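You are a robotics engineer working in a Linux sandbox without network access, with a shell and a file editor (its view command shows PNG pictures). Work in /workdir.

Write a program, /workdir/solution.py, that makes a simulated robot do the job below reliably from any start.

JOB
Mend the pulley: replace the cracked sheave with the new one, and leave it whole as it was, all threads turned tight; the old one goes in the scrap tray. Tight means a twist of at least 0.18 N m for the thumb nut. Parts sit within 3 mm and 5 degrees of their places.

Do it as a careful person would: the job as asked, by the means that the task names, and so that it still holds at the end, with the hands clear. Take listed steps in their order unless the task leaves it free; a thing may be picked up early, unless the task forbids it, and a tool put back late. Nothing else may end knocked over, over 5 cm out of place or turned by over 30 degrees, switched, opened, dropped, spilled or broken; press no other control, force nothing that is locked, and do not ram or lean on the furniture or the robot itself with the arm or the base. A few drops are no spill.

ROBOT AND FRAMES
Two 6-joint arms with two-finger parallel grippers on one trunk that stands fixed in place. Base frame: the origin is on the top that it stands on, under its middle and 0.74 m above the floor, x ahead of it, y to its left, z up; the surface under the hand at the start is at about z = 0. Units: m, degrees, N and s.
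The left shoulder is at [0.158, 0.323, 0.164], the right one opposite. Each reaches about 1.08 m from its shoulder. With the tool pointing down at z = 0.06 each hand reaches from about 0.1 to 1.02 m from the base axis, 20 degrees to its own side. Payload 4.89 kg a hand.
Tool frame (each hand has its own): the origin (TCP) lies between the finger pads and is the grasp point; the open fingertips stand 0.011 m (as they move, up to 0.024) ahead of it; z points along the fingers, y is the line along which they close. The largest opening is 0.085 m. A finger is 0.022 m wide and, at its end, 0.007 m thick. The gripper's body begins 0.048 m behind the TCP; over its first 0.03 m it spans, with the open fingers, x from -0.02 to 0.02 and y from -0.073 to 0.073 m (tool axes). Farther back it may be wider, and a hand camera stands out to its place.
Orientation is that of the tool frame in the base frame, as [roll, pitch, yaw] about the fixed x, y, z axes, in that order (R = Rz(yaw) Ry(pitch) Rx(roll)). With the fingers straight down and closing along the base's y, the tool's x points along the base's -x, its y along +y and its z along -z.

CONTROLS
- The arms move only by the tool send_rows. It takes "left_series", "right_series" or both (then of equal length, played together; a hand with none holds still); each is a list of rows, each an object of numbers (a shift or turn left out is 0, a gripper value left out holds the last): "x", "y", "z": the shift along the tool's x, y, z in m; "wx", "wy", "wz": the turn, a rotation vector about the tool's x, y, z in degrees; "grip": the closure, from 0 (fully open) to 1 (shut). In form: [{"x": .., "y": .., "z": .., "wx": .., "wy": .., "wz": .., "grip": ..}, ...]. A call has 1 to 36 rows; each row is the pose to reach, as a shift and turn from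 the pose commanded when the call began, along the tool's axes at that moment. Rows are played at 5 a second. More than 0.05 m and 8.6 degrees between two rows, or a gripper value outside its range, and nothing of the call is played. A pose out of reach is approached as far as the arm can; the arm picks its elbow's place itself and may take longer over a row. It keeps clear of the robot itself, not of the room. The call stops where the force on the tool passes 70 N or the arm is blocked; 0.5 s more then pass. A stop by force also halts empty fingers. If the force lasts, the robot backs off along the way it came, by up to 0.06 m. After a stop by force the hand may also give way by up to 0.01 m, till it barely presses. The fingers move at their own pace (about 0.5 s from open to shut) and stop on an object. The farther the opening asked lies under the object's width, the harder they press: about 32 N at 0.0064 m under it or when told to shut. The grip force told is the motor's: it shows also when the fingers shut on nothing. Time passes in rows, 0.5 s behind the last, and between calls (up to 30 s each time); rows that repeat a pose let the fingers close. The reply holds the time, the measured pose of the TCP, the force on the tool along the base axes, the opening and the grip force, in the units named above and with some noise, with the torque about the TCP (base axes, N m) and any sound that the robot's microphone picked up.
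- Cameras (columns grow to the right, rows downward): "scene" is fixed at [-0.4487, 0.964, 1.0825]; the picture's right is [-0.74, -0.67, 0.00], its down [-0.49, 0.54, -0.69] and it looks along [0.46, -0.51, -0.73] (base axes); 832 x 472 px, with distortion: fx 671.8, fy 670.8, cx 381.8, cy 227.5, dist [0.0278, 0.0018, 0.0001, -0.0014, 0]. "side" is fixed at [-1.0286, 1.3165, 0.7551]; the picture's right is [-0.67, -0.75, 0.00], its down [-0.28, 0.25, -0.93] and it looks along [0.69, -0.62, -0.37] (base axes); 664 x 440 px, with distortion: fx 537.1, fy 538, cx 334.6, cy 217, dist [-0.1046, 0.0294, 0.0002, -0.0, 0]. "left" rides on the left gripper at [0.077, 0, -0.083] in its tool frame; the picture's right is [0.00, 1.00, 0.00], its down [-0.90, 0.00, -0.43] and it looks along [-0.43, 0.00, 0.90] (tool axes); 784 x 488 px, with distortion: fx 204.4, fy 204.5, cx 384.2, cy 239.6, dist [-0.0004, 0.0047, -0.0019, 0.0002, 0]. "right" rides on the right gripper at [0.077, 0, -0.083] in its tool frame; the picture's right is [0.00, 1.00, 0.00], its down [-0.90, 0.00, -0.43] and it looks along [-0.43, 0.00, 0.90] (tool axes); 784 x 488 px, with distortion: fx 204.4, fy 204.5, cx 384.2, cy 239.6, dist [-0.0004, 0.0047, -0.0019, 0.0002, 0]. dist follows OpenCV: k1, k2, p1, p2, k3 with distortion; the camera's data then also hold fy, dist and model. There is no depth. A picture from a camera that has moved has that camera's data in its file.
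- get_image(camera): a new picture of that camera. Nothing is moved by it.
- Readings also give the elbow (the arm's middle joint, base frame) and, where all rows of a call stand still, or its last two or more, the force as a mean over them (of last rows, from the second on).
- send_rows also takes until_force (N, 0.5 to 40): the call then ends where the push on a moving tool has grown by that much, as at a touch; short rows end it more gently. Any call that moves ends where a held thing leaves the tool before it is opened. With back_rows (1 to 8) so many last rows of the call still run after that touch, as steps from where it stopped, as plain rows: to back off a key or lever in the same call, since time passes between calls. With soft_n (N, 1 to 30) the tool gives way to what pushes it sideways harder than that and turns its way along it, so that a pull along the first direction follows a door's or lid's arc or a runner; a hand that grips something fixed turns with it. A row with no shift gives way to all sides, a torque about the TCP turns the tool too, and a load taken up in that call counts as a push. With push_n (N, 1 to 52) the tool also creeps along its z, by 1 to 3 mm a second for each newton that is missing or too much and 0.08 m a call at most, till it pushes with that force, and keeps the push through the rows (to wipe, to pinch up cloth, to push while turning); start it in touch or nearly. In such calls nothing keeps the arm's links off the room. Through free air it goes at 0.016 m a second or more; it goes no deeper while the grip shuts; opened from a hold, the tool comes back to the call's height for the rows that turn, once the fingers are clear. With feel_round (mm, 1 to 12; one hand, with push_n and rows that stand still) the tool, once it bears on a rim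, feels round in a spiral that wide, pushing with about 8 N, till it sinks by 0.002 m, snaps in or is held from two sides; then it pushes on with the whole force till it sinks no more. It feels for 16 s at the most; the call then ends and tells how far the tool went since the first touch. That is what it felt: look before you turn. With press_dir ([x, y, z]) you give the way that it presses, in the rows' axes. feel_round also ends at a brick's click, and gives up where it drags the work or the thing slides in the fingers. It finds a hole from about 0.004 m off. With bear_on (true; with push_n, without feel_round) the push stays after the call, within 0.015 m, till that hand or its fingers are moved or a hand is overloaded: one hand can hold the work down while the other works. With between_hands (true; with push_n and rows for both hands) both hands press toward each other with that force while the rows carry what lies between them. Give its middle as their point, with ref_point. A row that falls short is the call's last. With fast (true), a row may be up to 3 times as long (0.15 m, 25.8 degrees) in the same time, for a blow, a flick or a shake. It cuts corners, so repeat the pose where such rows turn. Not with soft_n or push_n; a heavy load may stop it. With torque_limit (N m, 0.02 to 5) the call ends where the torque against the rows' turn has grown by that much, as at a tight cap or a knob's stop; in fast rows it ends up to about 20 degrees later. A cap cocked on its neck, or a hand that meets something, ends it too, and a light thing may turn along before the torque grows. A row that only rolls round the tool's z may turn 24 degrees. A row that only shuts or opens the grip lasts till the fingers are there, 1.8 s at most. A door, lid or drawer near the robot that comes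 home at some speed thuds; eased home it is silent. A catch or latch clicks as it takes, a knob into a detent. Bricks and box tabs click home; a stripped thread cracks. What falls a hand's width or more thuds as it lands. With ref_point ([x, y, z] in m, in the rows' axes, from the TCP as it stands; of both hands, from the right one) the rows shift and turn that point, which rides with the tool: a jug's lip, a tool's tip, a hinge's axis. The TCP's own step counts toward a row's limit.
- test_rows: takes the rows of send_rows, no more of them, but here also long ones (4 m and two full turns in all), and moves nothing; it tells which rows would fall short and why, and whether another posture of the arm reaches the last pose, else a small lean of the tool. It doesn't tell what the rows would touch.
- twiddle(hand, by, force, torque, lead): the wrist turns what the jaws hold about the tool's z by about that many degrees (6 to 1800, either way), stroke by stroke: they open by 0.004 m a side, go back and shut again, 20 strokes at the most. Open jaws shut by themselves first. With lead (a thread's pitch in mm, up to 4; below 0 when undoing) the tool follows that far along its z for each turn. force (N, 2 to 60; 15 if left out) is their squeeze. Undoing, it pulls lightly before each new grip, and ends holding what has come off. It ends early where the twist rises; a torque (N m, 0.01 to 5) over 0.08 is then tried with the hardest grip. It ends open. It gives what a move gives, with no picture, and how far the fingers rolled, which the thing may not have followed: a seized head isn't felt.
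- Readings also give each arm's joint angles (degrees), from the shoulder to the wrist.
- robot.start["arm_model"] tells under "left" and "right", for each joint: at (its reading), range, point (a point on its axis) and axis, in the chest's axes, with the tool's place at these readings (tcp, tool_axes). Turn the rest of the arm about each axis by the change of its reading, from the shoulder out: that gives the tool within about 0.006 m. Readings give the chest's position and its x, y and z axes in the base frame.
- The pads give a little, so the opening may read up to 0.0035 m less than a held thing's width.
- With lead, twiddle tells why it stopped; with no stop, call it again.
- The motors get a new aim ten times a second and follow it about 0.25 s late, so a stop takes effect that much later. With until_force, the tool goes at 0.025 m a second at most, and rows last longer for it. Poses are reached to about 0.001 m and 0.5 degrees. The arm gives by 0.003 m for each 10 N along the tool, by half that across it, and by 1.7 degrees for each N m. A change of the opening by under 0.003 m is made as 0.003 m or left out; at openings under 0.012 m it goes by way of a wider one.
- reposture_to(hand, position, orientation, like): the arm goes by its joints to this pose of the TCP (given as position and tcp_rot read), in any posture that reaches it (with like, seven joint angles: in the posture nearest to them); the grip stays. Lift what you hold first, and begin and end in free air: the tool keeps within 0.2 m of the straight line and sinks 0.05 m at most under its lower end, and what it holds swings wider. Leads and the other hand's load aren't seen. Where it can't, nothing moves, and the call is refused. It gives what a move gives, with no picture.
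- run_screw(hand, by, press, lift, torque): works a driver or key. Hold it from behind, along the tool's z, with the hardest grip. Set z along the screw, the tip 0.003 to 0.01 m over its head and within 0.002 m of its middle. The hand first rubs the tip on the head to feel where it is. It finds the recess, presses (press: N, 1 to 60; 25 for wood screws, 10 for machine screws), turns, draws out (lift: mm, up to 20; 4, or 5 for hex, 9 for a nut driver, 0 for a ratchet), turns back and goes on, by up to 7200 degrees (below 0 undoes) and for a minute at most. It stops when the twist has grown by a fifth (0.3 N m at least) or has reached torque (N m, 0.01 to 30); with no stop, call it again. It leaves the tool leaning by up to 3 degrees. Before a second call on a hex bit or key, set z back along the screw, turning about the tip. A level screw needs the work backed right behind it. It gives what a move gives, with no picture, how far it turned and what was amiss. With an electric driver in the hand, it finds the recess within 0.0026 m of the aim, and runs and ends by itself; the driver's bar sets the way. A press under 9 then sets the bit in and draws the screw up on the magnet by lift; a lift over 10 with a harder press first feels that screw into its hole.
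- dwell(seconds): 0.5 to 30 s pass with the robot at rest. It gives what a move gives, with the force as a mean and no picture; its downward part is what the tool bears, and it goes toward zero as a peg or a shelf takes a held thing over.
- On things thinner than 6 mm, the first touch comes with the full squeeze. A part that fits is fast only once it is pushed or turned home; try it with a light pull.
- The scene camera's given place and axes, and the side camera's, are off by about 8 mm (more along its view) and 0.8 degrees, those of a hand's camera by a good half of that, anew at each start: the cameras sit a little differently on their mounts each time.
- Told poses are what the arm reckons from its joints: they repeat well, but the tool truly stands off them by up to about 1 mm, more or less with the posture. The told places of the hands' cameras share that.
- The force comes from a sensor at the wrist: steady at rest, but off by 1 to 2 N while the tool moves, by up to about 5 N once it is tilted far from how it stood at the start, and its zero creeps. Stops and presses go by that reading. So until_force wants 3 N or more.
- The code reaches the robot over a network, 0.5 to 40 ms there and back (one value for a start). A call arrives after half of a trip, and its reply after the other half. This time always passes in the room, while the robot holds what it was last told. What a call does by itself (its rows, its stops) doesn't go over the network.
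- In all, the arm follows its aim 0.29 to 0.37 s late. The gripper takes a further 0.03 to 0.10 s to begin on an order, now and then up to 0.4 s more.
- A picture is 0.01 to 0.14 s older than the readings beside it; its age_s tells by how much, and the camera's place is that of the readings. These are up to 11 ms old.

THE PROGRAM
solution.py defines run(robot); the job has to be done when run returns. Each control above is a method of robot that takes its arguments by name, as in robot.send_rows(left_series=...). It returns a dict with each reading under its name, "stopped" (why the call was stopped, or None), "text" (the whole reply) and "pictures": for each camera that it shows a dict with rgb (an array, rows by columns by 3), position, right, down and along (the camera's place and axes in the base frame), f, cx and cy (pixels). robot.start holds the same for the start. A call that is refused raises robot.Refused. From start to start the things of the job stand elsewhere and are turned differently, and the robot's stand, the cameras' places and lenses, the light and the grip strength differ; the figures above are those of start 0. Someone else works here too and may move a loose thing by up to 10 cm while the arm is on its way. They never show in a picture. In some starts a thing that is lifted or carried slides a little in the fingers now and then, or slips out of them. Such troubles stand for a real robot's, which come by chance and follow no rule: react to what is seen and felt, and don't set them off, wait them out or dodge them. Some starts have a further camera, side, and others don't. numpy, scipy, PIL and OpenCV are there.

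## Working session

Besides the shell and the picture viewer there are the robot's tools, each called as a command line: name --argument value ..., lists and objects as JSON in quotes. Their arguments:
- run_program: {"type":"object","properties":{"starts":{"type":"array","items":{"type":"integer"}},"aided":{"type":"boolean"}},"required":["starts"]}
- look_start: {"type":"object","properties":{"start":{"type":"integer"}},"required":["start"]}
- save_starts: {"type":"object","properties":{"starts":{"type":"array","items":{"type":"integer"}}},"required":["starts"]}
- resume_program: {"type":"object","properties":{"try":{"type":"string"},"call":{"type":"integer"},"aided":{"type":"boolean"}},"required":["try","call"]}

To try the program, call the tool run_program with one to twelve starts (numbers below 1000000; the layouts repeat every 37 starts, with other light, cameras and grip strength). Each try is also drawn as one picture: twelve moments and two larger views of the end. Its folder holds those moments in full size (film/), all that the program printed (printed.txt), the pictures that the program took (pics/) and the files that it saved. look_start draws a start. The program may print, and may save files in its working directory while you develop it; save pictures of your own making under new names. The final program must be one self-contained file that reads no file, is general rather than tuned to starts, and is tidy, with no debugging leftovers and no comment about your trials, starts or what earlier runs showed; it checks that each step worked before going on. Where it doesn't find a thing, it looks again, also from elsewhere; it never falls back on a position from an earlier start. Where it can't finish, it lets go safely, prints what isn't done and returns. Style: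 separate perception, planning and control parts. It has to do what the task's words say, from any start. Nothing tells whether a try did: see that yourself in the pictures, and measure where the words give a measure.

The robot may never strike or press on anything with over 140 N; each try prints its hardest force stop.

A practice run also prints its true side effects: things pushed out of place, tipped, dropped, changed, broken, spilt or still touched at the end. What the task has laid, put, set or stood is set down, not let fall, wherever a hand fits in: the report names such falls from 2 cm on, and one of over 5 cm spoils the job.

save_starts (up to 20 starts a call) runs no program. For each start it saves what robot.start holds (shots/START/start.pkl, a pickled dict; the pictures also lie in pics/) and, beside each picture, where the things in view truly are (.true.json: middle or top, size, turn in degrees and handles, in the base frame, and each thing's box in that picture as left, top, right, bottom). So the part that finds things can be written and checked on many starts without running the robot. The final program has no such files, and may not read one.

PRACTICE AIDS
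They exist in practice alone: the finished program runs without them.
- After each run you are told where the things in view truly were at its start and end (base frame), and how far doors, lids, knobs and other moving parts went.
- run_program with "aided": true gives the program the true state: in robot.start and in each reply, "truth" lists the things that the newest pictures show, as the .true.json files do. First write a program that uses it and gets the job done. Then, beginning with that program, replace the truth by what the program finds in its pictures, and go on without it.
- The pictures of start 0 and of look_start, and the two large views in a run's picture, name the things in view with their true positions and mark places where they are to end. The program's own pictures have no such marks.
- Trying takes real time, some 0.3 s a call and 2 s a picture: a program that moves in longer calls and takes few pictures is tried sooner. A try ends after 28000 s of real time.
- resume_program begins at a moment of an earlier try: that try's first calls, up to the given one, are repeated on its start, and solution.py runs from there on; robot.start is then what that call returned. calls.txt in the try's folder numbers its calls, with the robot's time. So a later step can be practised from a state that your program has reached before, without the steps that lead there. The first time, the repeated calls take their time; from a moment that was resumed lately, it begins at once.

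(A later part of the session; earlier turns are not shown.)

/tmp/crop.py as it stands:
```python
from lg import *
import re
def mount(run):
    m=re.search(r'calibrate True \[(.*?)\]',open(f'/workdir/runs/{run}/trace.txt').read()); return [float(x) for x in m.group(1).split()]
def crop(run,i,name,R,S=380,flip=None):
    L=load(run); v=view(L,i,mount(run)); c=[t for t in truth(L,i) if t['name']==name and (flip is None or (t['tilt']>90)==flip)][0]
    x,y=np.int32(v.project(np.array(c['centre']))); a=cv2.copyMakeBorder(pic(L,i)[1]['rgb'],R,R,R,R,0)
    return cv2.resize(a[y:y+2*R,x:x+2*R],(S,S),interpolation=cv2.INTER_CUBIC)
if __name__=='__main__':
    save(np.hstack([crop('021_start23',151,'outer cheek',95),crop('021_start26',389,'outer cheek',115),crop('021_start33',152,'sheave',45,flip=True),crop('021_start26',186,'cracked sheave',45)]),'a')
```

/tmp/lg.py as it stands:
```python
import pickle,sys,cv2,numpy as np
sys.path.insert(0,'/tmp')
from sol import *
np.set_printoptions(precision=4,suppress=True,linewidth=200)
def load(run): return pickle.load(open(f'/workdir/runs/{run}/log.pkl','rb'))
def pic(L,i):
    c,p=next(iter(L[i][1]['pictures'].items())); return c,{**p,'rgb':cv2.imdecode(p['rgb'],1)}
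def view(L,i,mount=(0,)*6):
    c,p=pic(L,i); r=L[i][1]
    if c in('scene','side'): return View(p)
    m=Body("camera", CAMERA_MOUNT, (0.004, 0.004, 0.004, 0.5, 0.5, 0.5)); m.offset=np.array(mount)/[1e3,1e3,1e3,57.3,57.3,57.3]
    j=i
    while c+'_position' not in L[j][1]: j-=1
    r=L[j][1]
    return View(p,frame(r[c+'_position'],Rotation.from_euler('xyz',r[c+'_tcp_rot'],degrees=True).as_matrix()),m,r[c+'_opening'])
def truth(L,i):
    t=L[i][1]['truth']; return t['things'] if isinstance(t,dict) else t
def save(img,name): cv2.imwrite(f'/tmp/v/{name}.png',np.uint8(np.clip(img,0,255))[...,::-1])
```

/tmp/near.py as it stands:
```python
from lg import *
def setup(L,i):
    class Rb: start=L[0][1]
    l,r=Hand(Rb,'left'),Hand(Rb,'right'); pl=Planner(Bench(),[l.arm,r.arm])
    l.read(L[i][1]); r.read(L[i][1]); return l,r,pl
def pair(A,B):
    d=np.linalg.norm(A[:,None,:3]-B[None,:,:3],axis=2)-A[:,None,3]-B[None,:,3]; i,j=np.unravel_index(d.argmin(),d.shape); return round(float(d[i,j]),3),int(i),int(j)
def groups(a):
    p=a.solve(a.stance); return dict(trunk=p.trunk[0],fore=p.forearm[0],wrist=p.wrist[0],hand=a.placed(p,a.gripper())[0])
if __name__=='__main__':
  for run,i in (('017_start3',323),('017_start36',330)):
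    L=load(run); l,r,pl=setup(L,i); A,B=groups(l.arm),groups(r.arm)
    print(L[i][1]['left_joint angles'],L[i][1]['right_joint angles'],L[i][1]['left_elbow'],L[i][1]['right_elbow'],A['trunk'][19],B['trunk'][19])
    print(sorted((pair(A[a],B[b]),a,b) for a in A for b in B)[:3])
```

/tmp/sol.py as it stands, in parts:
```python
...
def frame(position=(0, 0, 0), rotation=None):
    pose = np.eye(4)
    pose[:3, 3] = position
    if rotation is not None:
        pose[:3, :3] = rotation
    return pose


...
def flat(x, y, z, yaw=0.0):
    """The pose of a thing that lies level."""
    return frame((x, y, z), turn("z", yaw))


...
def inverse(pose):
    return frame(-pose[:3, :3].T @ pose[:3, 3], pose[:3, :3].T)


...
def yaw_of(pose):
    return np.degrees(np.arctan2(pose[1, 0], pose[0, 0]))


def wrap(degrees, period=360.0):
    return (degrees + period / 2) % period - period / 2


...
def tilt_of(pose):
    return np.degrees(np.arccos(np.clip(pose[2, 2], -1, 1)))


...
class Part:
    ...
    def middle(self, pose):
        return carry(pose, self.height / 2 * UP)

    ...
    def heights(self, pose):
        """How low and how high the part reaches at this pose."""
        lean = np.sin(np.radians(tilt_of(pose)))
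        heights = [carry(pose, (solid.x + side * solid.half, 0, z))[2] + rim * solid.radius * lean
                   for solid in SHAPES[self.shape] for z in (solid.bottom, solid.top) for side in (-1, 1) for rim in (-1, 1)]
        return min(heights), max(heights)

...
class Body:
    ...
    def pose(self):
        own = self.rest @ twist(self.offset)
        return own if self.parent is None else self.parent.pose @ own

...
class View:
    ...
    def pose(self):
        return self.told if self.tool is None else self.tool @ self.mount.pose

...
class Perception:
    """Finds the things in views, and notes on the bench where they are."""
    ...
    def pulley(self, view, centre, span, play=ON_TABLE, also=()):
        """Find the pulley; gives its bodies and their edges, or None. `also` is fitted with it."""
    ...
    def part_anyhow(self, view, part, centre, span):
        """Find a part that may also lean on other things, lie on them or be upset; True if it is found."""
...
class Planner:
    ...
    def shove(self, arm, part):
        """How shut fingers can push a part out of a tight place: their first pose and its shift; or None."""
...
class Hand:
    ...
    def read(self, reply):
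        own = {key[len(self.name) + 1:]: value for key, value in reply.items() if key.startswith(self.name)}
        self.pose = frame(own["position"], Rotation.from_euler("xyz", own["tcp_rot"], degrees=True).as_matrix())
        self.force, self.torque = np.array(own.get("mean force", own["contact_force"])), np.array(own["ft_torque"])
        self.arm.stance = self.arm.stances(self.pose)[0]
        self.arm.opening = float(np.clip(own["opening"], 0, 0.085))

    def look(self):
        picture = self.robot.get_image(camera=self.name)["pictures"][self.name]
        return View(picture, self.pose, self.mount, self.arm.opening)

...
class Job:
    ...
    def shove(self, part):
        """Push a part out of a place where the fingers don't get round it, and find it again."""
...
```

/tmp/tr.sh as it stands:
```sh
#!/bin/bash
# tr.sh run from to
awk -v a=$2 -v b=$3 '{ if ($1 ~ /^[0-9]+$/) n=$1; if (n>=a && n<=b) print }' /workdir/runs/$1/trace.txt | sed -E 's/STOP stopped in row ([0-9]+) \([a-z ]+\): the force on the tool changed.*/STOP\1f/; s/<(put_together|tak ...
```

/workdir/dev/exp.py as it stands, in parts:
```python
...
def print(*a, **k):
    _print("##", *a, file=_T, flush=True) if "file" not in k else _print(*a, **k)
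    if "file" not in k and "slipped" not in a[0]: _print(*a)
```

run_program --starts '[0,17,29,2,9,35]' --aided true

```text
start 0: the program ran to its end; ended at 35 s after 21 calls; force stops 0; side effects: none; picture: runs/022_start0/film.png
truly, at the start (base frame, m): pulley shell middle [0.12, 0.159, 0.037], turned -55.0 degrees; sheave middle [-0.051, 0.469, 0.007], turned 10.0 degrees; middle plate middle [0.132, 0.142, 0.039], turned -55.0 degrees; outer cheek middle [0.132, 0.142, 0.055], turned -55.0 degrees; thumb nut middle [0.105, 0.18, 0.066], turned -55.0 degrees; thumb nut middle [0.159, 0.105, 0.066], turned -55.0 degrees; scrap top [0.117, -0.14, 0.004], turned -90.0 degrees; leaflet middle [0.396, 0.212, 0.133], turned -89.0 degrees
truly, at the end (base frame, m): pulley shell middle [0.12, 0.159, 0.037], turned -55.0 degrees; sheave middle [-0.051, 0.469, 0.007], turned 10.0 degrees; middle plate middle [0.132, 0.142, 0.039], turned -55.0 degrees; outer cheek middle [0.132, 0.142, 0.055], turned -55.0 degrees; thumb nut middle [0.105, 0.18, 0.066], turned -55.0 degrees; thumb nut middle [0.159, 0.105, 0.066], turned -55.0 degrees; scrap top [0.117, -0.14, 0.004], turned -90.0 degrees; scrap tray middle [0.117, -0.14, 0.015], turned -90.0 degrees
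^^^
  File "solution.py", line 1651, in retry
    return action(*arguments)
  File "solution.py", line 1900, in advance
    self.take(part)
    ~~~~~~~~~^^^^^^
  File "solution.py", line 2387, in take
    _take(part); log.append("take(%d/%d)" % (tilt_of(part.pose), _true(part).get("tilt", -1)))
    ~~~~~^^^^^^
  File "solution.py", line 1968, in take
    hand, grip = self.reach_for(part)
                 ~~~~~~~~~~~~~~^^^^^^
  File "solution.py", line 1918, in reach_for
    self.shove(part)
    ~~~~~~~~~~^^^^^^
  File "solution.py", line 2389, in shove
    log.append("shove(%d/%d)" % (tilt_of(part.pose), _true(part).get("tilt", -1))); _shove(part)
                                                                                    ~~~~~~^^^^^^
  File "solution.py", line 1944, in shove
    raise Trouble(f"the {part.name} is out of reach")
<run_path>.Trouble: the new sheave is out of reach

start 17: the program ran to its end; ended at 242 s after 135 calls; force stops 0; side effects: none; picture: runs/022_start17/film.png
truly, at the start (base frame, m): pulley shell middle [0.274, 0.181, 0.037], turned -54.0 degrees; sheave middle [0.183, 0.394, 0.007], turned 132.0 degrees; middle plate middle [0.286, 0.164, 0.039], turned -54.0 degrees; sheave middle [0.286, 0.164, 0.043], turned -54.0 degrees; outer cheek middle [0.286, 0.164, 0.055], turned -54.0 degrees; thumb nut middle [0.259, 0.201, 0.066], turned -54.0 degrees; thumb nut middle [0.313, 0.127, 0.066], turned -54.0 degrees; cracked sheave middle [0.286, 0.164, 0.019], turned -54.0 degrees; scrap top [0.267, -0.19, 0.004], turned -90.0 degrees; leaflet middle [0.546, 0.041, 0.133], turned -94.0 degrees; scrap tray middle [0.267, -0.19, 0.015], turned -90.0 degrees
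truly, at the end (base frame, m): pulley shell middle [0.274, 0.18, 0.037], turned -53.0 degrees; sheave middle [0.228, 0.096, 0.01], turned 102.0 degrees; middle plate middle [0.287, 0.164, 0.039], turned -53.0 degrees; sheave middle [0.287, 0.164, 0.043], turned -53.0 degrees; outer cheek middle [0.287, 0.164, 0.055], turned -53.0 degrees; thumb nut middle [0.259, 0.2, 0.066], turned -53.0 degrees; thumb nut middle [0.359, 0.207, 0.01], turned 3.0 degrees; cracked sheave middle [0.287, 0.164, 0.019], turned -53.0 degrees; scrap top [0.267, -0.19, 0.004], turned -90.0 degrees; leaflet middle [0.546, 0.041, 0.133], turned -94.0 degrees; scrap tray middle [0.267, -0.19, 0.015], turned -90.0 degrees
88 first thu ok tilt 0
Mishap: the fingers didn't shut on the first thumb nut.
Mishap: the right hand finds no free way.
Mishap: the right hand finds no free way.
Mishap: the right hand finds no free way.
Mishap: the right hand finds no free way.
Mishap: the right hand finds no free way.
101 first thu FAIL the right hand finds no free way tilt 180
Mishap: the right hand finds no free way.
Mishap: the right hand finds no free way.
Mishap: the right hand finds no free way.
Mishap: the right hand finds no free way.
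Mishap: the right hand finds no free way.
Mishap: the right hand finds no free way.
ed(pose, rise * UP))[0], opening)
    ~~~~~~~~~~~^^^^^^^^^^^^^^^^^^^^^^^^^^^^^^^^^^^^^^^^^^^^^^^^^^^^^^^^^^^^^^
  File "solution.py", line 1671, in travel
    raise NoWay(f"the {hand.name} hand finds no free way")
<run_path>.NoWay: the right hand finds no free way

The above exception was the direct cause of the following exception:

Traceback (most recent call last):
  File "solution.py", line 2357, in run
    try: _run(_Robot(robot))
         ~~~~^^^^^^^^^^^^^^^
  File "solution.py", line 2405, in _exp
    job.bring(b.nuts[1], "loose"); job.bring(b.layers[3], "loose")
    ~~~~~~~~~^^^^^^^^^^^^^^^^^^^^
  File "solution.py", line 1884, in bring
    if self.retry(self.advance, part, place, tries=6):
       ~~~~~~~~~~^^^^^^^^^^^^^^^^^^^^^^^^^^^^^^^^^^^^
  File "solution.py", line 1656, in retry
    raise Trouble(str(mishap)) from mishap
<run_path>.Trouble: the right hand finds no free way

start 29: the program ran to its end; ended at 499 s after 252 calls; force stops 0; side effects: none; picture: runs/022_start29/film.png
truly, at the start (base frame, m): pulley shell middle [0.238, 0.118, 0.037], turned -105.0 degrees; sheave middle [0.251, 0.437, 0.007], turned 105.0 degrees; middle plate middle [0.233, 0.098, 0.039], turned -105.0 degrees; outer cheek middle [0.233, 0.098, 0.055], turned -105.0 degrees; thumb nut middle [0.245, 0.143, 0.066], turned -105.0 degrees; thumb nut middle [0.221, 0.054, 0.066], turned -105.0 degrees; scrap top [0.217, -0.14, 0.004], turned -90.0 degrees; leaflet middle [0.486, 0.17, 0.133], turned -93.0 degrees
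truly, at the end (base frame, m): pulley shell middle [0.239, 0.119, 0.037], turned -104.0 degrees; sheave middle [0.145, 0.108, 0.01], turned -103.0 degrees; middle plate middle [0.234, 0.099, 0.039], turned -104.0 degrees; sheave middle [0.234, 0.099, 0.043], turned -104.0 degrees; outer cheek middle [0.2, 0.122, 0.03], turned -111.0 degrees; thumb nut middle [0.3, 0.06, 0.01], turned -84.0 degrees; thumb nut middle [0.309, 0.148, 0.01], turned 55.0 degrees; scrap top [0.217, -0.14, 0.004], turned -90.0 degrees; scrap tray middle [0.217, -0.14, 0.015], turned -90.0 degrees
85 first thu take(0/0) ok tilt 0
109 first thu ok tilt 0
120 first thu ok tilt 26
143 first thu ok tilt 0
157 first thu ok tilt 0
223 outer che take(3/180) ok tilt 180
247 outer che shove(64/115) FAIL the outer cheek is out of reach tilt 115

start 2: the program ran to its end; ended at 387 s after 205 calls; force stops 0; side effects: none; picture: runs/022_start2/film.png
truly, at the start (base frame, m): pulley shell middle [0.259, 0.11, 0.037], turned -108.0 degrees; sheave middle [0.079, 0.196, 0.007], turned 67.0 degrees; middle plate middle [0.253, 0.09, 0.039], turned -108.0 degrees; outer cheek middle [0.253, 0.09, 0.055], turned -108.0 degrees; thumb nut middle [0.267, 0.134, 0.066], turned -108.0 degrees; thumb nut middle [0.239, 0.046, 0.066], turned -108.0 degrees; cracked sheave middle [0.253, 0.09, 0.019], turned -108.0 degrees; scrap top [0.267, -0.14, 0.004], turned -90.0 degrees; leaflet middle [0.534, 0.131, 0.133], turned -91.0 degrees; scrap tray middle [0.267, -0.14, 0.015], turned -90.0 degrees
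truly, at the end (base frame, m): pulley shell middle [0.258, 0.111, 0.037], turned -114.0 degrees; sheave middle [0.079, 0.196, 0.007], turned 67.0 degrees; middle plate middle [0.25, 0.092, 0.039], turned -114.0 degrees; sheave middle [0.25, 0.092, 0.043], turned -114.0 degrees; outer cheek middle [0.219, 0.116, 0.031], turned -113.0 degrees; thumb nut middle [0.183, 0.109, 0.01], turned -89.0 degrees; thumb nut middle [0.058, -0.004, 0.007], turned -55.0 degrees; scrap top [0.267, -0.14, 0.004], turned -90.0 degrees; scrap tray middle [0.267, -0.14, 0.015], turned -90.0 degrees
72 first thu ok tilt 0
84 first thu shove(11/30) FAIL the first thumb nut is out of reach tilt 30
151 outer che take(0/177) ok tilt 177
174 outer che take(0/0) ok tilt 0
200 outer che shove(70/70) FAIL the outer cheek is out of reach tilt 70

start 9: the program ran to its end; ended at 568 s after 281 calls; force stops 0; side effects: none; picture: runs/022_start9/film.png
truly, at the start (base frame, m): pulley shell middle [0.292, 0.18, 0.037], turned -79.0 degrees; sheave middle [0.384, 0.408, 0.007], turned 136.0 degrees; middle plate middle [0.296, 0.159, 0.039], turned -79.0 degrees; sheave middle [0.296, 0.159, 0.043], turned -79.0 degrees; outer cheek middle [0.296, 0.159, 0.055], turned -79.0 degrees; thumb nut middle [0.287, 0.205, 0.066], turned -79.0 degrees; thumb nut middle [0.305, 0.114, 0.066], turned -79.0 degrees; cracked sheave middle [0.296, 0.159, 0.019], turned -79.0 degrees; scrap top [0.317, -0.14, 0.004], turned -90.0 degrees; leaflet middle [0.573, 0.238, 0.133], turned -99.0 degrees; scrap tray middle [0.317, -0.14, 0.015], turned -90.0 degrees
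truly, at the end (base frame, m): pulley shell middle [0.294, 0.182, 0.037], turned -71.0 degrees; sheave middle [0.384, 0.408, 0.007], turned 136.0 degrees; middle plate middle [0.301, 0.162, 0.039], turned -71.0 degrees; sheave middle [0.301, 0.162, 0.043], turned -71.0 degrees; outer cheek middle [0.352, 0.199, 0.024], turned 128.0 degrees; thumb nut middle [0.373, 0.156, 0.01], turned -59.0 degrees; thumb nut middle [0.237, 0.047, 0.01], turned -164.0 degrees; cracked sheave middle [0.301, 0.162, 0.019], turned -71.0 degrees; scrap top [0.317, -0.14, 0.004], turned -90.0 degrees; scrap tray middle [0.317, -0.14, 0.015], turned -90.0 degrees
70 first thu take(90/90) take(179/180) take(90/90) take(90/90) ok tilt 90
142 first thu ok tilt 0
154 first thu ok tilt 0
166 first thu ok tilt 0
177 first thu ok tilt 0
243 outer che shove(6/175) take(0/176) ok tilt 176
276 outer che shove(38/142) FAIL the outer cheek is out of reach tilt 142

start 35: the program ran to its end; ended at 622 s after 310 calls; force stops 0; side effects: none; picture: runs/022_start35/film.png
truly, at the start (base frame, m): pulley shell middle [0.307, 0.133, 0.037], turned -112.0 degrees; sheave middle [0.156, 0.302, 0.007], turned 71.0 degrees; middle plate middle [0.299, 0.114, 0.039], turned -112.0 degrees; sheave middle [0.299, 0.114, 0.043], turned -112.0 degrees; outer cheek middle [0.299, 0.114, 0.055], turned -112.0 degrees; thumb nut middle [0.316, 0.156, 0.066], turned -112.0 degrees; thumb nut middle [0.282, 0.071, 0.066], turned -112.0 degrees; cracked sheave middle [0.299, 0.114, 0.019], turned -112.0 degrees; scrap top [0.317, -0.14, 0.004], turned -90.0 degrees; leaflet middle [0.578, 0.043, 0.133], turned -88.0 degrees; scrap tray middle [0.317, -0.14, 0.015], turned -90.0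 degrees
truly, at the end (base frame, m): pulley shell middle [0.307, 0.133, 0.037], turned -112.0 degrees; sheave middle [0.156, 0.302, 0.007], turned 71.0 degrees; middle plate middle [0.299, 0.114, 0.039], turned -112.0 degrees; sheave middle [0.299, 0.114, 0.043], turned -114.0 degrees; outer cheek middle [0.337, 0.083, 0.034], turned 65.0 degrees; thumb nut middle [0.229, 0.145, 0.01], turned -92.0 degrees; thumb nut middle [0.373, 0.096, 0.01], turned 149.0 degrees; scrap top [0.317, -0.14, 0.004], turned -90.0 degrees; scrap tray middle [0.317, -0.14, 0.015], turned -90.0 degrees; leaflet middle [0.578, 0.043, 0.133], turned -88.0 degrees
75 first thu ok tilt 0
86 first thu take(179/180) take(90/90) ok tilt 0
138 first thu ok tilt 0
150 first thu take(90/90) ok tilt 0
176 first thu take(29/31) ok tilt 0
255 outer che take(19/162) ok tilt 162
280 outer che take(21/158) ok tilt 158
304 outer che shove(42/137) FAIL the outer cheek is out of reach tilt 137
```

```bash
cd /tmp; bash tr.sh 022_start0 8 22 200; echo; bash tr.sh 022_start17 96 136 200
```

```text
8 PIC right look<calibrate<survey<_exp
    pulley [  0.1286   0.1463   0.0014 125.0673] shell 1.00/5 e(-3.2 4.1 -1.0 0.1); crack 0.00/0; middl 0.00/0 e(-3.4 4.1 -1.6 0.1); sheav 0.00/0 e(179.6 -322.9 34.4); cheek 0.98/194 e(-3.4 4.2 -1.5 0
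9 r go<travel<calibrate<survey 13 t14 [0.1556,0.1463,0.1322] q7 51.7 F [-0.7,0.2,0.8] Tz -0.01 op 0.0851  
10 PIC right look<calibrate<survey<_exp
    pulley [  0.1286   0.1393   0.0004 124.99  ] shell 1.00/48 e(-3.2 -2.9 -2.0 -0.0); crack 0.00/0; middl 0.80/5 e(-4.0 -2.8 -2.6 0.3); sheav 0.00/0 e(179.4 -329.8 33.4); cheek 0.94/140 e(-3.9 -2.9 -
11 r go<travel<calibrate<survey 14 t18 [0.1156,0.1632,0.1329] q7 -48.5 F [0.5,0.3,0.2] Tz 0.01 op 0.0851  
12 PIC right look<calibrate<survey<_exp
    pulley [  0.136    0.1395   0.0008 124.9546] shell 0.40/5 e(4.3 -2.7 -1.8 -0.0); crack 0.00/0; middl 0.00/0 e(4.0 -2.5 -2.2 -0.0); sheav 0.00/0 e(187.0 -329.5 33.8); cheek 0.99/191 e(4.1 -2.4 -2.1
13 r go<travel<calibrate<survey 13 t21 [0.1058,0.1253,0.1327] q7 -139.0 F [0.4,0.9,0.0] Tz 0.0 op 0.0851  
14 PIC right look<calibrate<survey<_exp
    pulley [  0.1348   0.1458   0.0008 125.1043] shell 1.00/14 e(3.0 3.6 -1.8 0.1); crack 0.00/0; middl 1.00/2 e(2.7 3.9 -2.2 0.2); sheav 0.00/0 e(185.7 -323.0 33.8); cheek 0.95/143 e(3.0 4.2 -2.1 0.0
    calibrate True [ 2.97  4.59  0.1  -0.12 -0.26 -0.12]
    room True [0.114 0.14  0.   ] [0.304 0.21  0.   ]
15 r go<travel<view_of<find_pulley 1 t23 [0.1108,0.132,0.1254] q7 -139.3 F [-0.4,0.4,0.4] Tz 0.02 op 0.0851  
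16 PIC right look<view_of<find_pulley<survey
    pulley [  0.1316   0.1419   0.0026 125.0838] shell 1.00/53 e(-0.2 -0.3 0.1 0.1); crack 0.00/0; middl 1.00/2 e(-0.3 -0.1 -0.4 0.1); sheav 0.00/0 e(182.7 -327.0 35.6); cheek 0.99/138 e(0.0 0.2 -0.3 
17 r go<travel<rest<use 12 t27 [0.2148,0.0147,0.2057] q7 -68.3 F [-0.6,0.9,0.0] Tz 0.0 op 0.0851  
18 r go<travel<rest<use 12 t30 [0.3132,-0.0958,0.2822] q7 -0.2 F [-0.4,0.5,0.4] Tz 0.0 op 0.0851  
19 r go<travel<rest<use 4 t32 [0.3596,-0.22,0.34] q7 0.1 F [0.1,0.4,0.7] Tz -0.03 op 0.0851  
20 l go<travel<view_of<inspect 11 t35 [-0.0555,0.5261,0.0694] q7 -55.1 F [-0.3,0.8,0.0] Tz 0.07 op 0.0851  
21 PIC left look<view_of<inspect<find_part
    sightings new sheave [(0.51,-0.046,0.472,90.0)]
    part [-0.046   0.47   -0.0046 90.    ] sheav 0.74/129 e(5.0 1.0 -4.6)
Traceback (most recent call last):
  File "solution.py",line 2357,in run
    try: _run(_Robot(robot))
         ~~~~^^^^^^^^^^^^^^^
  File "solution.py",line 2402,in _exp
    job.survey(); job.retry(job.make_room)
    ~~~~~~~~~~^^
  File "solution.py",line 1865,in survey
    self.bring(bench.spare,"loose")
    ~~~~~~~~~~^^^^^^^^^^^^^^^^^^^^^^
  File "solution.py",line 1884,in bring
    if self.retry(self.advance,part,place,tries=6):
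       ~~~~~~~~~~^^^^^^^^^^^^^^^^^^^^^^^^^^^^^^^^^^^^
  File "solution.py",line 1651,in retry
    return action(*arguments)
  File "solution.py",line 1900,in advance
    self.take(part)
    ~~~~~~~~~^^^^^^
  File "solution.py",line 2387,in take
    _take(part); log.append("take(%d/%d)" % (tilt_of(part.pose),_true(part).get("tilt",-1)))
    ~~~~~^^^^^^
  File "solution.py",line 1968,in take
    hand,grip = self.reach_for(part)
                 ~~~~~~~~~~~~~~^^^^^^
  File "solution.py",line 1918,in reach_for
    self.shove(part)
    ~~~~~~~~~~^^^^^^
  File "solution.py",line 2389,in shove
    log.append("shove(%d/%d)" % (tilt_of(part.pose),_true(part).get("tilt",-1))); _shove(part)
                                                                                    ~~~~~~^^^^^^
  File "solution.py",line 1944,in shove
    raise Trouble(f"the {part.name} is out of reach")
<run_path>.Trouble: the new sheave is out of reach


96 r go<slide<rise<take 6 t179 [0.2518,0.0351,0.0744] q7 -144.5 F [0.1,0.1,-1.0] Tz 0.01 op 0.0255  
97 r go<travel<_throw<trial 12 t183 [0.2965,0.0715,0.1022] q7 -63.8 F [-0.3,-0.3,-0.7] Tz -0.02 op 0.0255  
98 r go<travel<_throw<trial 12 t186 [0.3423,0.1097,0.1305] q7 18.2 F [-0.6,-0.8,-0.5] Tz -0.06 op 0.0253  
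99 r go<travel<_throw<trial 12 t189 [0.387,0.1451,0.1008] q7 98.2 F [-0.9,-1.1,-0.2] Tz -0.14 op 0.0253  
100 r _throw<trial<_exp 1 t190 [0.3871,0.1451,0.1007] q7 98.2 F [-1.1,-1.08,-0.13] Tz -0.18 op 0.0445  
## Mishap: the first thumb nut slipped from the fingers.
101 r open_to<back_off<trial<_exp 1 t191 [0.3871,0.1451,0.1007] q7 98.2 F [-1.17,-1.11,-0.05] Tz -0.16 op 0.0565  
102 r go<travel<view_of<inspect 8 t193 [0.3969,0.1455,0.1254] q7 92.5 F [-0.1,-0.1,-0.2] Tz 0.0 op 0.0853  
103 PIC right look<view_of<inspect<find_part
    sightings first thumb nut [(0.858,0.36,0.206,-121.154),(0.495,0.324,0.15,-121.154),(0.473,0.286,0.2,-121.154)]
    part [   0.3587    0.2061    0.0032 -121.1538] nut 0.90/49 e(-0.3 -0.9 0.2 tilt180)
    ANYHOW first thumb nut True True [0.358 0.206 0.013] tilt 9 | true [([0.359,0.207,0.01],180)]
104 r go<travel<hover<reach_for 8 t198 [0.3581,0.206,0.0734] q7 44.8 F [0.0,-0.4,0.1] Tz 0.0 op 0.0435  
105 PIC right look<reach_for<take<take
    sightings first thumb nut [(0.946,0.359,0.208,-120.781),(0.553,0.261,0.222,-120.781),(0.467,0.289,0.206,-120.781)]
    part [   0.3566    0.2065    0.0025 -120.7808] nut 0.79/61 e(-2.4 -0.5 -0.5 tilt180)
    ANYHOW first thumb nut True True [0.358 0.207 0.01 ] tilt 180 | true [([0.359,0.207,0.01],180)]
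106 r go<travel<hover<reach_for 12 t203 [0.3603,0.2157,0.075] q7 -16.3 F [0.1,-0.1,-0.6] Tz -0.02 op 0.0435  
107 PIC right look<reach_for<take<take
    sightings first thumb nut [(0.524,0.322,0.141,-40.745),(0.43,0.32,0.161,-40.745),(0.368,0.314,0.089,-40.745)]
    part None None
    ANYHOW first thumb nut True True [0.359 0.208 0.038] tilt 174 | true [([0.359,0.207,0.01],180)]
108 r go<slide<come_down<take 4 t206 [0.3616,0.2172,0.0743] q7 -18.5 F [0.1,0.4,-0.9] Tz 0.0 op 0.0435  
109 r lower<come_down<take<take 5 t208 [0.3621,0.2183,0.0565] q7 -18.1 F [0.3,0.7,-0.5] Tz -0.02 op 0.0435  
110 r shut_on<grasp<take<take 1 t209 [0.3625,0.2182,0.0566] q7 -18.1 F [0.18,0.63,-0.16] Tz -0.01 op 0.0  
## Mishap: the fingers didn't shut on the first thumb nut.
111 r open_to<back_off<trial<_exp 1 t210 [0.3625,0.2182,0.0566] q7 -18.1 F [0.15,0.62,-0.17] Tz -0.01 op 0.012  
112 r come_up<back_off<trial<_exp 1 t211 [0.3622,0.2185,0.0659] q7 -18.2 F [0.1,0.4,-0.9] Tz 0.0 op 0.012  
113 r come_up<back_off<trial<_exp 1 t212 [0.3618,0.217,0.0761] q7 -18.5 F [0.6,0.1,-0.6] Tz -0.07 op 0.012  
114 r come_up<back_off<trial<_exp 1 t213 [0.3617,0.217,0.076] q7 -18.4 F [0.5,0.2,-0.8] Tz -0.04 op 0.012  ['right hand out of reach,approached as far as the arm can: row 1 (row 1: joint 3 at its end 
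115 r open_to<travel<hover<reach_for 1 t214 [0.3618,0.217,0.0759] q7 -18.5 F [0.48,0.22,-0.69] Tz -0.05 op 0.044  
## Mishap: the right hand finds no free way.
116 r open_to<back_off<trial<_exp 1 t216 [0.3617,0.217,0.076] q7 -18.5 F [0.51,0.19,-0.67] Tz -0.05 op 0.056  
117 r come_up<back_off<trial<_exp 1 t217 [0.3613,0.2156,0.0855] q7 -18.5 F [-0.4,0.2,0.2] Tz 0.04 op 0.056  
118 r come_up<back_off<trial<_exp 1 t217 [0.3612,0.2158,0.0868] q7 -18.5 F [-0.1,0.3,-0.7] Tz 0.01 op 0.056  ['right hand out of reach,approached as far as the arm can: row 1 (row 1: joint 3 at its en
119 r open_to<travel<hover<reach_for 1 t219 [0.3612,0.2158,0.0867] q7 -18.5 F [-0.25,0.25,-0.74] Tz 0.02 op 0.044  
## Mishap: the right hand finds no free way.
120 r open_to<back_off<trial<_exp 1 t220 [0.3612,0.2158,0.0867] q7 -18.5 F [-0.27,0.22,-0.73] Tz 0.03 op 0.056  
121 r come_up<back_off<trial<_exp 1 t221 [0.3611,0.2143,0.0964] q7 -18.6 F [0.2,0.2,-0.6] Tz -0.01 op 0.056  
122 r come_up<back_off<trial<_exp 1 t222 [0.3611,0.2143,0.0963] q7 -18.6 F [0.2,0.3,-0.7] Tz -0.02 op 0.056  ['right hand out of reach,approached as far as the arm can: row 1 (row 1: joint 3 at its en
123 r open_to<travel<hover<reach_for 1 t224 [0.3611,0.2143,0.0963] q7 -18.6 F [0.2,0.25,-0.6] Tz -0.03 op 0.044  
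## Mishap: the right hand finds no free way.
124 r open_to<back_off<trial<_exp 1 t225 [0.3611,0.2143,0.0962] q7 -18.6 F [0.18,0.27,-0.56] Tz -0.01 op 0.056  
125 r come_up<back_off<trial<_exp 1 t226 [0.3602,0.2133,0.1068] q7 -18.6 F [-0.2,0.8,-0.8] Tz 0.02 op 0.056  
126 r come_up<back_off<trial<_exp 1 t227 [0.3602,0.2133,0.1066] q7 -18.6 F [0.1,0.6,-0.9] Tz -0.02 op 0.056  ['right hand out of reach,approached as far as the arm can: row 1 (row 1: joint 3 at its en
127 r open_to<travel<hover<reach_for 1 t228 [0.3602,0.2133,0.1066] q7 -18.6 F [-0.14,0.71,-1.0] Tz 0.01 op 0.044  
## Mishap: the right hand finds no free way.
128 r come_up<back_off<trial<_exp 1 t229 [0.3598,0.2118,0.1163] q7 -18.7 F [-0.1,0.1,-1.0] Tz 0.01 op 0.044  
129 r open_to<travel<hover<reach_for 1 t231 [0.3598,0.2118,0.1162] q7 -18.6 F [-0.16,0.3,-1.09] Tz 0.02 op 0.044  
## Mishap: the right hand finds no free way.
130 r open_to<travel<hover<reach_for 1 t233 [0.3598,0.2118,0.1162] q7 -18.6 F [-0.16,0.29,-1.07] Tz 0.03 op 0.044  
## Mishap: the right hand finds no free way.
131 r open_to<travel<hover<reach_for 1 t234 [0.3598,0.2118,0.1162] q7 -18.6 F [-0.14,0.28,-1.08] Tz 0.02 op 0.044  
## Mishap: the right hand finds no free way.
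132 r open_to<travel<hover<reach_for 1 t236 [0.3598,0.2118,0.1162] q7 -18.6 F [-0.14,0.26,-1.09] Tz 0.01 op 0.044  
## Mishap: the right hand finds no free way.
133 r open_to<travel<hover<reach_for 1 t238 [0.3598,0.2118,0.1162] q7 -18.6 F [-0.09,0.25,-1.14] Tz 0.02 op 0.044  
## Mishap: the right hand finds no free way.
134 r open_to<travel<hover<reach_for 1 t240 [0.3598,0.2118,0.1162] q7 -18.6 F [-0.05,0.2,-1.09] Tz 0.0 op 0.044  
## Mishap: the right hand finds no free way.
135 r open_to<travel<hover<reach_for 1 t242 [0.3598,0.2118,0.1162] q7 -18.6 F [0.01,0.19,-1.09] Tz 0.0 op 0.044  
## Mishap: the right hand finds no free way.
Traceback (most recent call last):
  File "solution.py",line 1651,in retry
    return action(*arguments)
  File "solution.py",line 1900,in advance
    self.take(part)
    ~~~~~~~~~^^^^^^
  File "solution.py",line 2387,in take
    _take(part); log.append("take(%d/%d)" % (tilt_of(part.pose),_true(part).get("tilt",-1)))
    ~~~~~^^^^^^
  File "solution.py",line 1968,in take
    hand,grip = self.reach_for(part)
                 ~~~~~~~~~~~~~~^^^^^^
  File "solution.py",line 1928,in reach_for
    self.hover(hand,before @ inverse(grip),self.planner.rise_for(part,before,in_pulley),wide_for(part))
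    ~~~~~~~~~~^^^^^^^^^^^^^^^^^^^^^^^^^^^^^^^^^^^^^^^^^^^^^^^^^^^^^^^^^^^^^^^^^^^^^^^^^^^^^^^^^^^^^^^^^^^^^^
  File "solution.py",line 1676,in hover
    self.travel(hand,hand.arm.stances(shifted(pose,rise * UP))[0],opening)
    ~~~~~~~~~~~^^^^^^^^^^^^^^^^^^^^^^^^^^^^^^^^^^^^^^^^^^^^^^^^^^^^^^^^^^^^^^
  File "solution.py",line 1671,in travel
    raise NoWay(f"the {hand.name} hand finds no free way")
<run_path>.NoWay: the right hand finds no free way

The above exception was the direct cause of the following exception:

Traceback (most recent call last):
  File "solution.py",line 2357,in run
    try: _run(_Robot(robot))
         ~~~~^^^^^^^^^^^^^^^
  File "solution.py",line 2405,in _exp
    job.bring(b.nuts[1],"loose"); job.bring(b.layers[3],"loose")
    ~~~~~~~~~^^^^^^^^^^^^^^^^^^^^
  File "solution.py",line 1884,in bring
    if self.retry(self.advance,part,place,tries=6):
       ~~~~~~~~~~^^^^^^^^^^^^^^^^^^^^^^^^^^^^^^^^^^^^
  File "solution.py",line 1656,in retry
    raise Trouble(str(mishap)) from mishap
<run_path>.Trouble: the right hand finds no free way
```

```bash
cd /tmp; cat > tc.py <<'E'
from lg import *
from crop import mount
def lastpic(L,i): return max(j for j in range(min(i+8,len(L))) if L[j][0]=='get_image')
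tiles=[]
for run,i in (('022_start17',100),('022_start29',247),('022_start2',84),('022_start2',200),('022_start9',276),('022_start35',304)):
    L=load(run); j=lastpic(L,i); im=pic(L,j)[1]['rgb'][40:400,130:650].copy(); cv2.putText(im,f'{run[4:]} {j}',(2,14),0,.5,(255,255,255)); tiles.append(im)
save(np.vstack([np.hstack(tiles[:3]),np.hstack(tiles[3:])]),'nv')
E
python tc.py; bash tr.sh 022_start9 68 142 170 | grep -v "^[0-9]* r go\|sightings\|    part " | head -70
```

```text
69 r _throw<trial<_exp 1 t136 [0.3406,0.2019,0.1014] q7 -99.2 F [0.59,-0.48,2.42] Tz 0.11 op 0.044  
## Mishap: the first thumb nut slipped from the fingers.
70 r open_to<back_off<trial<_exp 1 t137 [0.3406,0.2019,0.1013] q7 -99.2 F [0.61,-0.48,2.53] Tz 0.09 op 0.0559  
72 PIC right look<view_of<inspect<find_part
    ANYHOW first thumb nut True True [0.386 0.191 0.016] tilt 90 | true [([0.386,0.191,0.016],90)]
75 PIC right look<reach_for<take<take
    ANYHOW first thumb nut True True [0.385 0.191 0.016] tilt 90 | true [([0.386,0.191,0.016],90)]
77 r lower<come_down<take<take 12 t154 [0.3911,0.1889,0.0299] q7 60.4 F [-0.6,0.3,0.2] Tz 0.03 op 0.044  
78 r shut_on<grasp<take<take 1 t155 [0.3911,0.1889,0.0299] q7 60.4 F [-0.64,0.26,0.49] Tz 0.03 op 0.0252  
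82 r lower<set_down<park<trial 18 t166 [0.2555,0.0439,0.0301] q7 96.8 F [-0.7,0.2,0.6] Tz 0.0 op 0.0252 STOP17f
83 r open_to<set_down<park<trial 1 t167 [0.2555,0.0439,0.03] q7 96.8 F [-0.48,0.07,0.44] Tz 0.0 op 0.044  
86 PIC right look<reach_for<take<take
    ANYHOW first thumb nut True True [0.252 0.048 0.016] tilt 90 | true [([0.252,0.048,0.016],90)]
88 r lower<come_down<take<take 12 t176 [0.2595,0.038,0.027] q7 67.8 F [0.0,-1.0,0.0] Tz -0.02 op 0.044  
89 r shut_on<grasp<take<take 1 t178 [0.2595,0.0379,0.027] q7 67.8 F [-0.11,-1.11,0.13] Tz -0.02 op 0.0252  
## Mishap: the first thumb nut slipped from the fingers.
91 r open_to<back_off<trial<_exp 1 t181 [0.2599,0.0372,0.0581] q7 67.8 F [-0.31,-1.1,-0.69] Tz -0.08 op 0.0121  
92 r come_up<back_off<trial<_exp 1 t182 [0.2598,0.0372,0.0675] q7 67.8 F [-0.1,-1.3,-1.0] Tz -0.06 op 0.0121  
94 PIC right look<view_of<inspect<find_part
    ANYHOW first thumb nut True True [0.261 0.036 0.01 ] tilt 180 | true [([0.261,0.036,0.01],180)]
96 PIC right look<reach_for<take<take
    ANYHOW first thumb nut False True [0.261 0.036 0.01 ] tilt 180 | true [([0.286,0.204,0.066],0),([0.261,0.036,0.01],180)]
98 PIC right look<view_of<inspect<find_part
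    ANYHOW first thumb nut True True [0.261 0.036 0.01 ] tilt 180 | true [([0.261,0.036,0.01],180)]
100 PIC right look<reach_for<take<take
    ANYHOW first thumb nut False True [0.261 0.036 0.01 ] tilt 180 | true [([0.286,0.204,0.066],0),([0.261,0.036,0.01],180)]
102 r lower<come_down<take<take 12 t202 [0.2712,0.0315,0.0273] q7 36.4 F [-0.1,-1.0,0.4] Tz -0.06 op 0.0444  
103 r shut_on<grasp<take<take 1 t203 [0.2713,0.0315,0.0274] q7 36.4 F [-0.2,-0.85,0.74] Tz -0.12 op 0.0252  
108 r lower<set_down<park<trial 18 t216 [0.3722,0.2094,0.0288] q7 152.9 F [-0.5,-0.1,2.2] Tz 0.06 op 0.0252 STOP18f
109 r open_to<set_down<park<trial 1 t217 [0.3722,0.2094,0.0288] q7 152.9 F [-0.61,0.12,1.75] Tz 0.06 op 0.044  
112 PIC right look<reach_for<take<take
    ANYHOW first thumb nut True True [0.372 0.192 0.016] tilt 90 | true [([0.372,0.192,0.016],90)]
114 r lower<come_down<take<take 12 t227 [0.3744,0.1846,0.0346] q7 136.6 F [-0.1,-0.1,0.5] Tz 0.02 op 0.044  
115 r shut_on<grasp<take<take 1 t229 [0.3744,0.1845,0.0347] q7 136.6 F [-0.57,-0.37,0.88] Tz -0.01 op 0.026  
121 r lower<set_down<park<trial 18 t247 [0.2205,0.1171,0.0351] q7 -149.2 F [-0.3,0.1,1.6] Tz 0.01 op 0.0257 STOP17f
122 r open_to<set_down<park<trial 1 t248 [0.2205,0.1171,0.035] q7 -149.2 F [-0.38,0.01,1.15] Tz 0.0 op 0.0444  
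125 PIC right look<reach_for<take<take
    ANYHOW first thumb nut True True [0.228 0.119 0.016] tilt 90 | true [([0.228,0.119,0.016],90)]
127 r lower<come_down<take<take 12 t258 [0.2203,0.1141,0.0305] q7 -149.4 F [-0.5,0.0,1.7] Tz 0.03 op 0.0444  
128 r shut_on<grasp<take<take 1 t259 [0.2203,0.114,0.0304] q7 -149.4 F [-0.23,-0.02,1.94] Tz 0.03 op 0.0252  
131 r lower<set_down<park<trial 18 t270 [0.2228,0.1096,0.0283] q7 -5.6 F [0.0,0.2,1.7] Tz 0.05 op 0.0252 STOP17f
132 r open_to<set_down<park<trial 1 t271 [0.2228,0.1096,0.0282] q7 -5.6 F [0.02,-0.18,1.32] Tz 0.08 op 0.044  
135 PIC right look<reach_for<take<take
137 r lower<come_down<take<take 12 t281 [0.2267,0.1173,0.0294] q7 6.8 F [-0.5,0.2,0.6] Tz 0.01 op 0.044  
138 r shut_on<grasp<take<take 1 t282 [0.2266,0.1173,0.0293] q7 6.8 F [-0.3,0.23,0.62] Tz 0.02 op 0.026  
141 r _throw<trial<_exp 1 t288 [0.2406,0.0594,0.0796] q7 -42.8 F [0.04,-0.84,-0.11] Tz 0.04 op 0.0444  
## Mishap: the first thumb nut slipped from the fingers.
142 r open_to<back_off<trial<_exp 1 t289 [0.2406,0.0594,0.0795] q7 -42.8 F [0.1,-0.85,-0.01] Tz 0.08 op 0.0564  
```

View /tmp/v/nv.png

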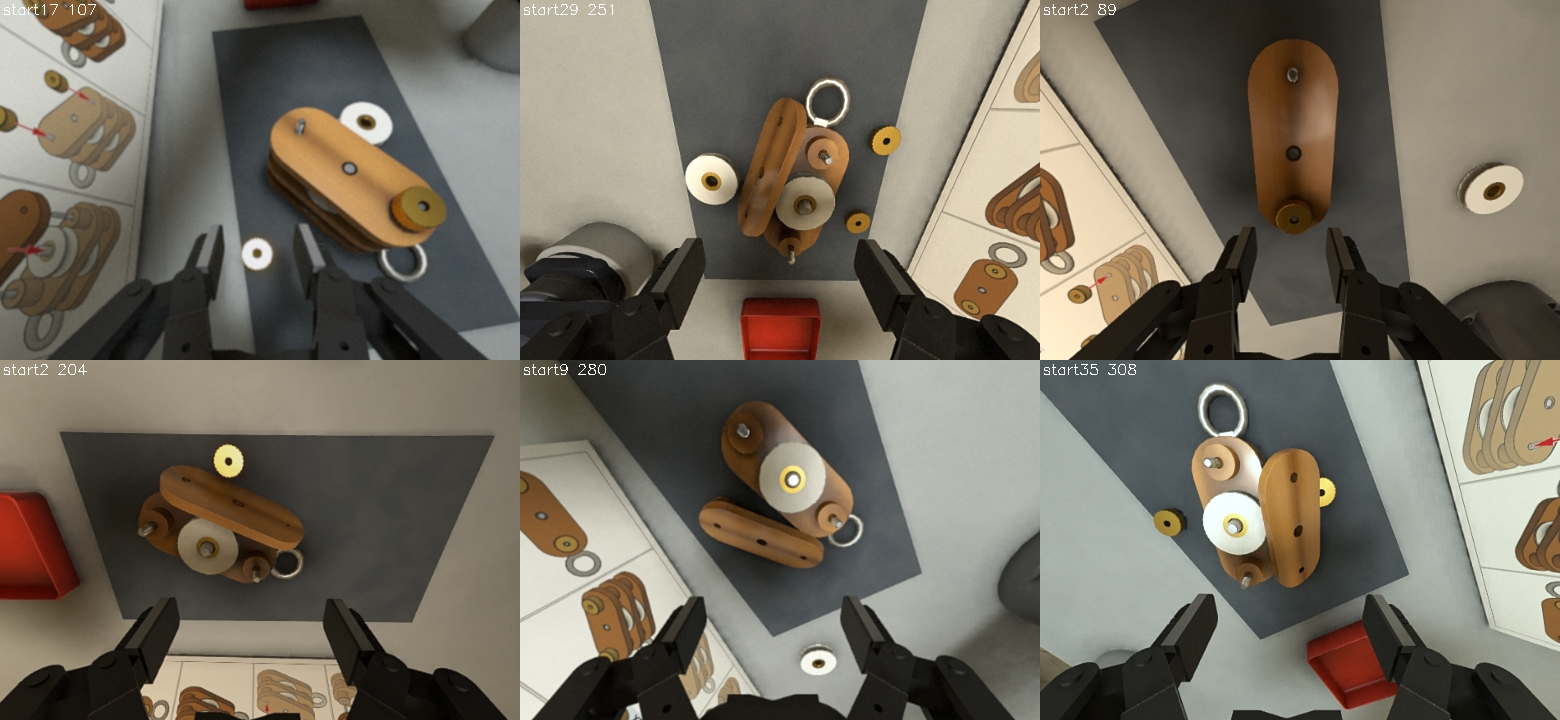

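```bash
cd /tmp; cat > sh.py <<'E'
from near import *
from crop import mount
import re,time
def state(run,j,name='outer cheek',nut=0):
    L=load(run); k=j
    while 'left_position' not in L[k][1]: k-=1
    l,r,pl=setup(L,k); b=pl.bench; T=truth(L,j); tr=open(f'/workdir/runs/{run}/trace.txt').read()
    m=re.findall(r'room True \[(.*?)\] \[(.*?)\]',tr)[-1]; a,c=([float(x) for x in s.split()] for s in m)
    b.mat,b.leaflet=flat(a[0],a[1],0,a[2]),flat(c[0],c[1],0,c[2]); b.walls=(a[0]+.43,a[1]-.69)
    t=[float(x) for x in re.findall(r'tray True \[(.*?)\]',tr)[-1].split()]; b.tray=flat(t[0],t[1],0,t[2])
    sh=[t for t in T if t['name']=='pulley shell'][0]; b.pulley=flat(*sh['centre'][:2],.003,sh['yaw']+180)@frame((.0205,0,0))
    mp=[t for t in T if t['name']=='middle plate']
    if mp and np.linalg.norm(b.pulley[:2,3]-mp[0]['centre'][:2])>.02: b.pulley=b.pulley@frame((-.041,0,0))
    nuts=list(b.nuts)
    for t in T:
        if t['name']=='thumb nut' and t['centre'][2]<.02: n=nuts.pop(); n.place='loose'; n.pose=flat(*t['centre'][:2],t['foot_top_z'][0])
        if t['name']=='sheave' and t['centre'][2]<.015: b.spare.pose=flat(*t['centre'][:2],t['foot_top_z'][0])
    p=b.layers[3]; p.place='lost'; p.fallen=True; t=[t for t in T if t['name']==name][0]; p.pose=flat(*t['centre'][:2],0,t['yaw'])
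    Perception(b).part_anyhow(view(L,j,mount(run)),p,p.pose[:2,3],.1); p.place='loose'
    l.arm.stance=l.arm.rest
    return l,r,pl,p
CASES=[('022_start29',251),('022_start2',204),('022_start9',280),('022_start35',308),('021_start20',128),('021_start35',119)]
if __name__=='__main__':
  for run,j in CASES:
    l,r,pl,p=state(run,j); rel=inverse(pl.bench.pulley)@p.pose
    print(run,'rel',np.round(p.middle(rel)*1e3),'yaw',round(wrap(yaw_of(rel),180)),'tilt',round(tilt_of(p.pose)),'pitch',round(np.degrees(np.arcsin(p.pose[2,0]))),'h',np.round(p.heights(p.pose),3), pl.shove(r.arm,p) is not None)
E
python sh.py
```

```text
022_start29 rel [14. 38. 27.] yaw -7 tilt 65 pitch 0 h [0.003 0.058] False
022_start2 rel [10. 37. 27.] yaw 1 tilt 70 pitch 0 h [0.002 0.058] False
022_start9 rel [ 18. -61.  20.] yaw 20 tilt 38 pitch 0 h [0.002 0.044] False
022_start35 rel [-16. -46.  30.] yaw -3 tilt 43 pitch 13 h [0.003 0.064] False
021_start20 rel [40. 39. 27.] yaw 0 tilt 68 pitch 0 h [0.002 0.058] True
021_start35 rel [16. 41.  1.] yaw -9 tilt 0 pitch 0 h [0.    0.009] True
```

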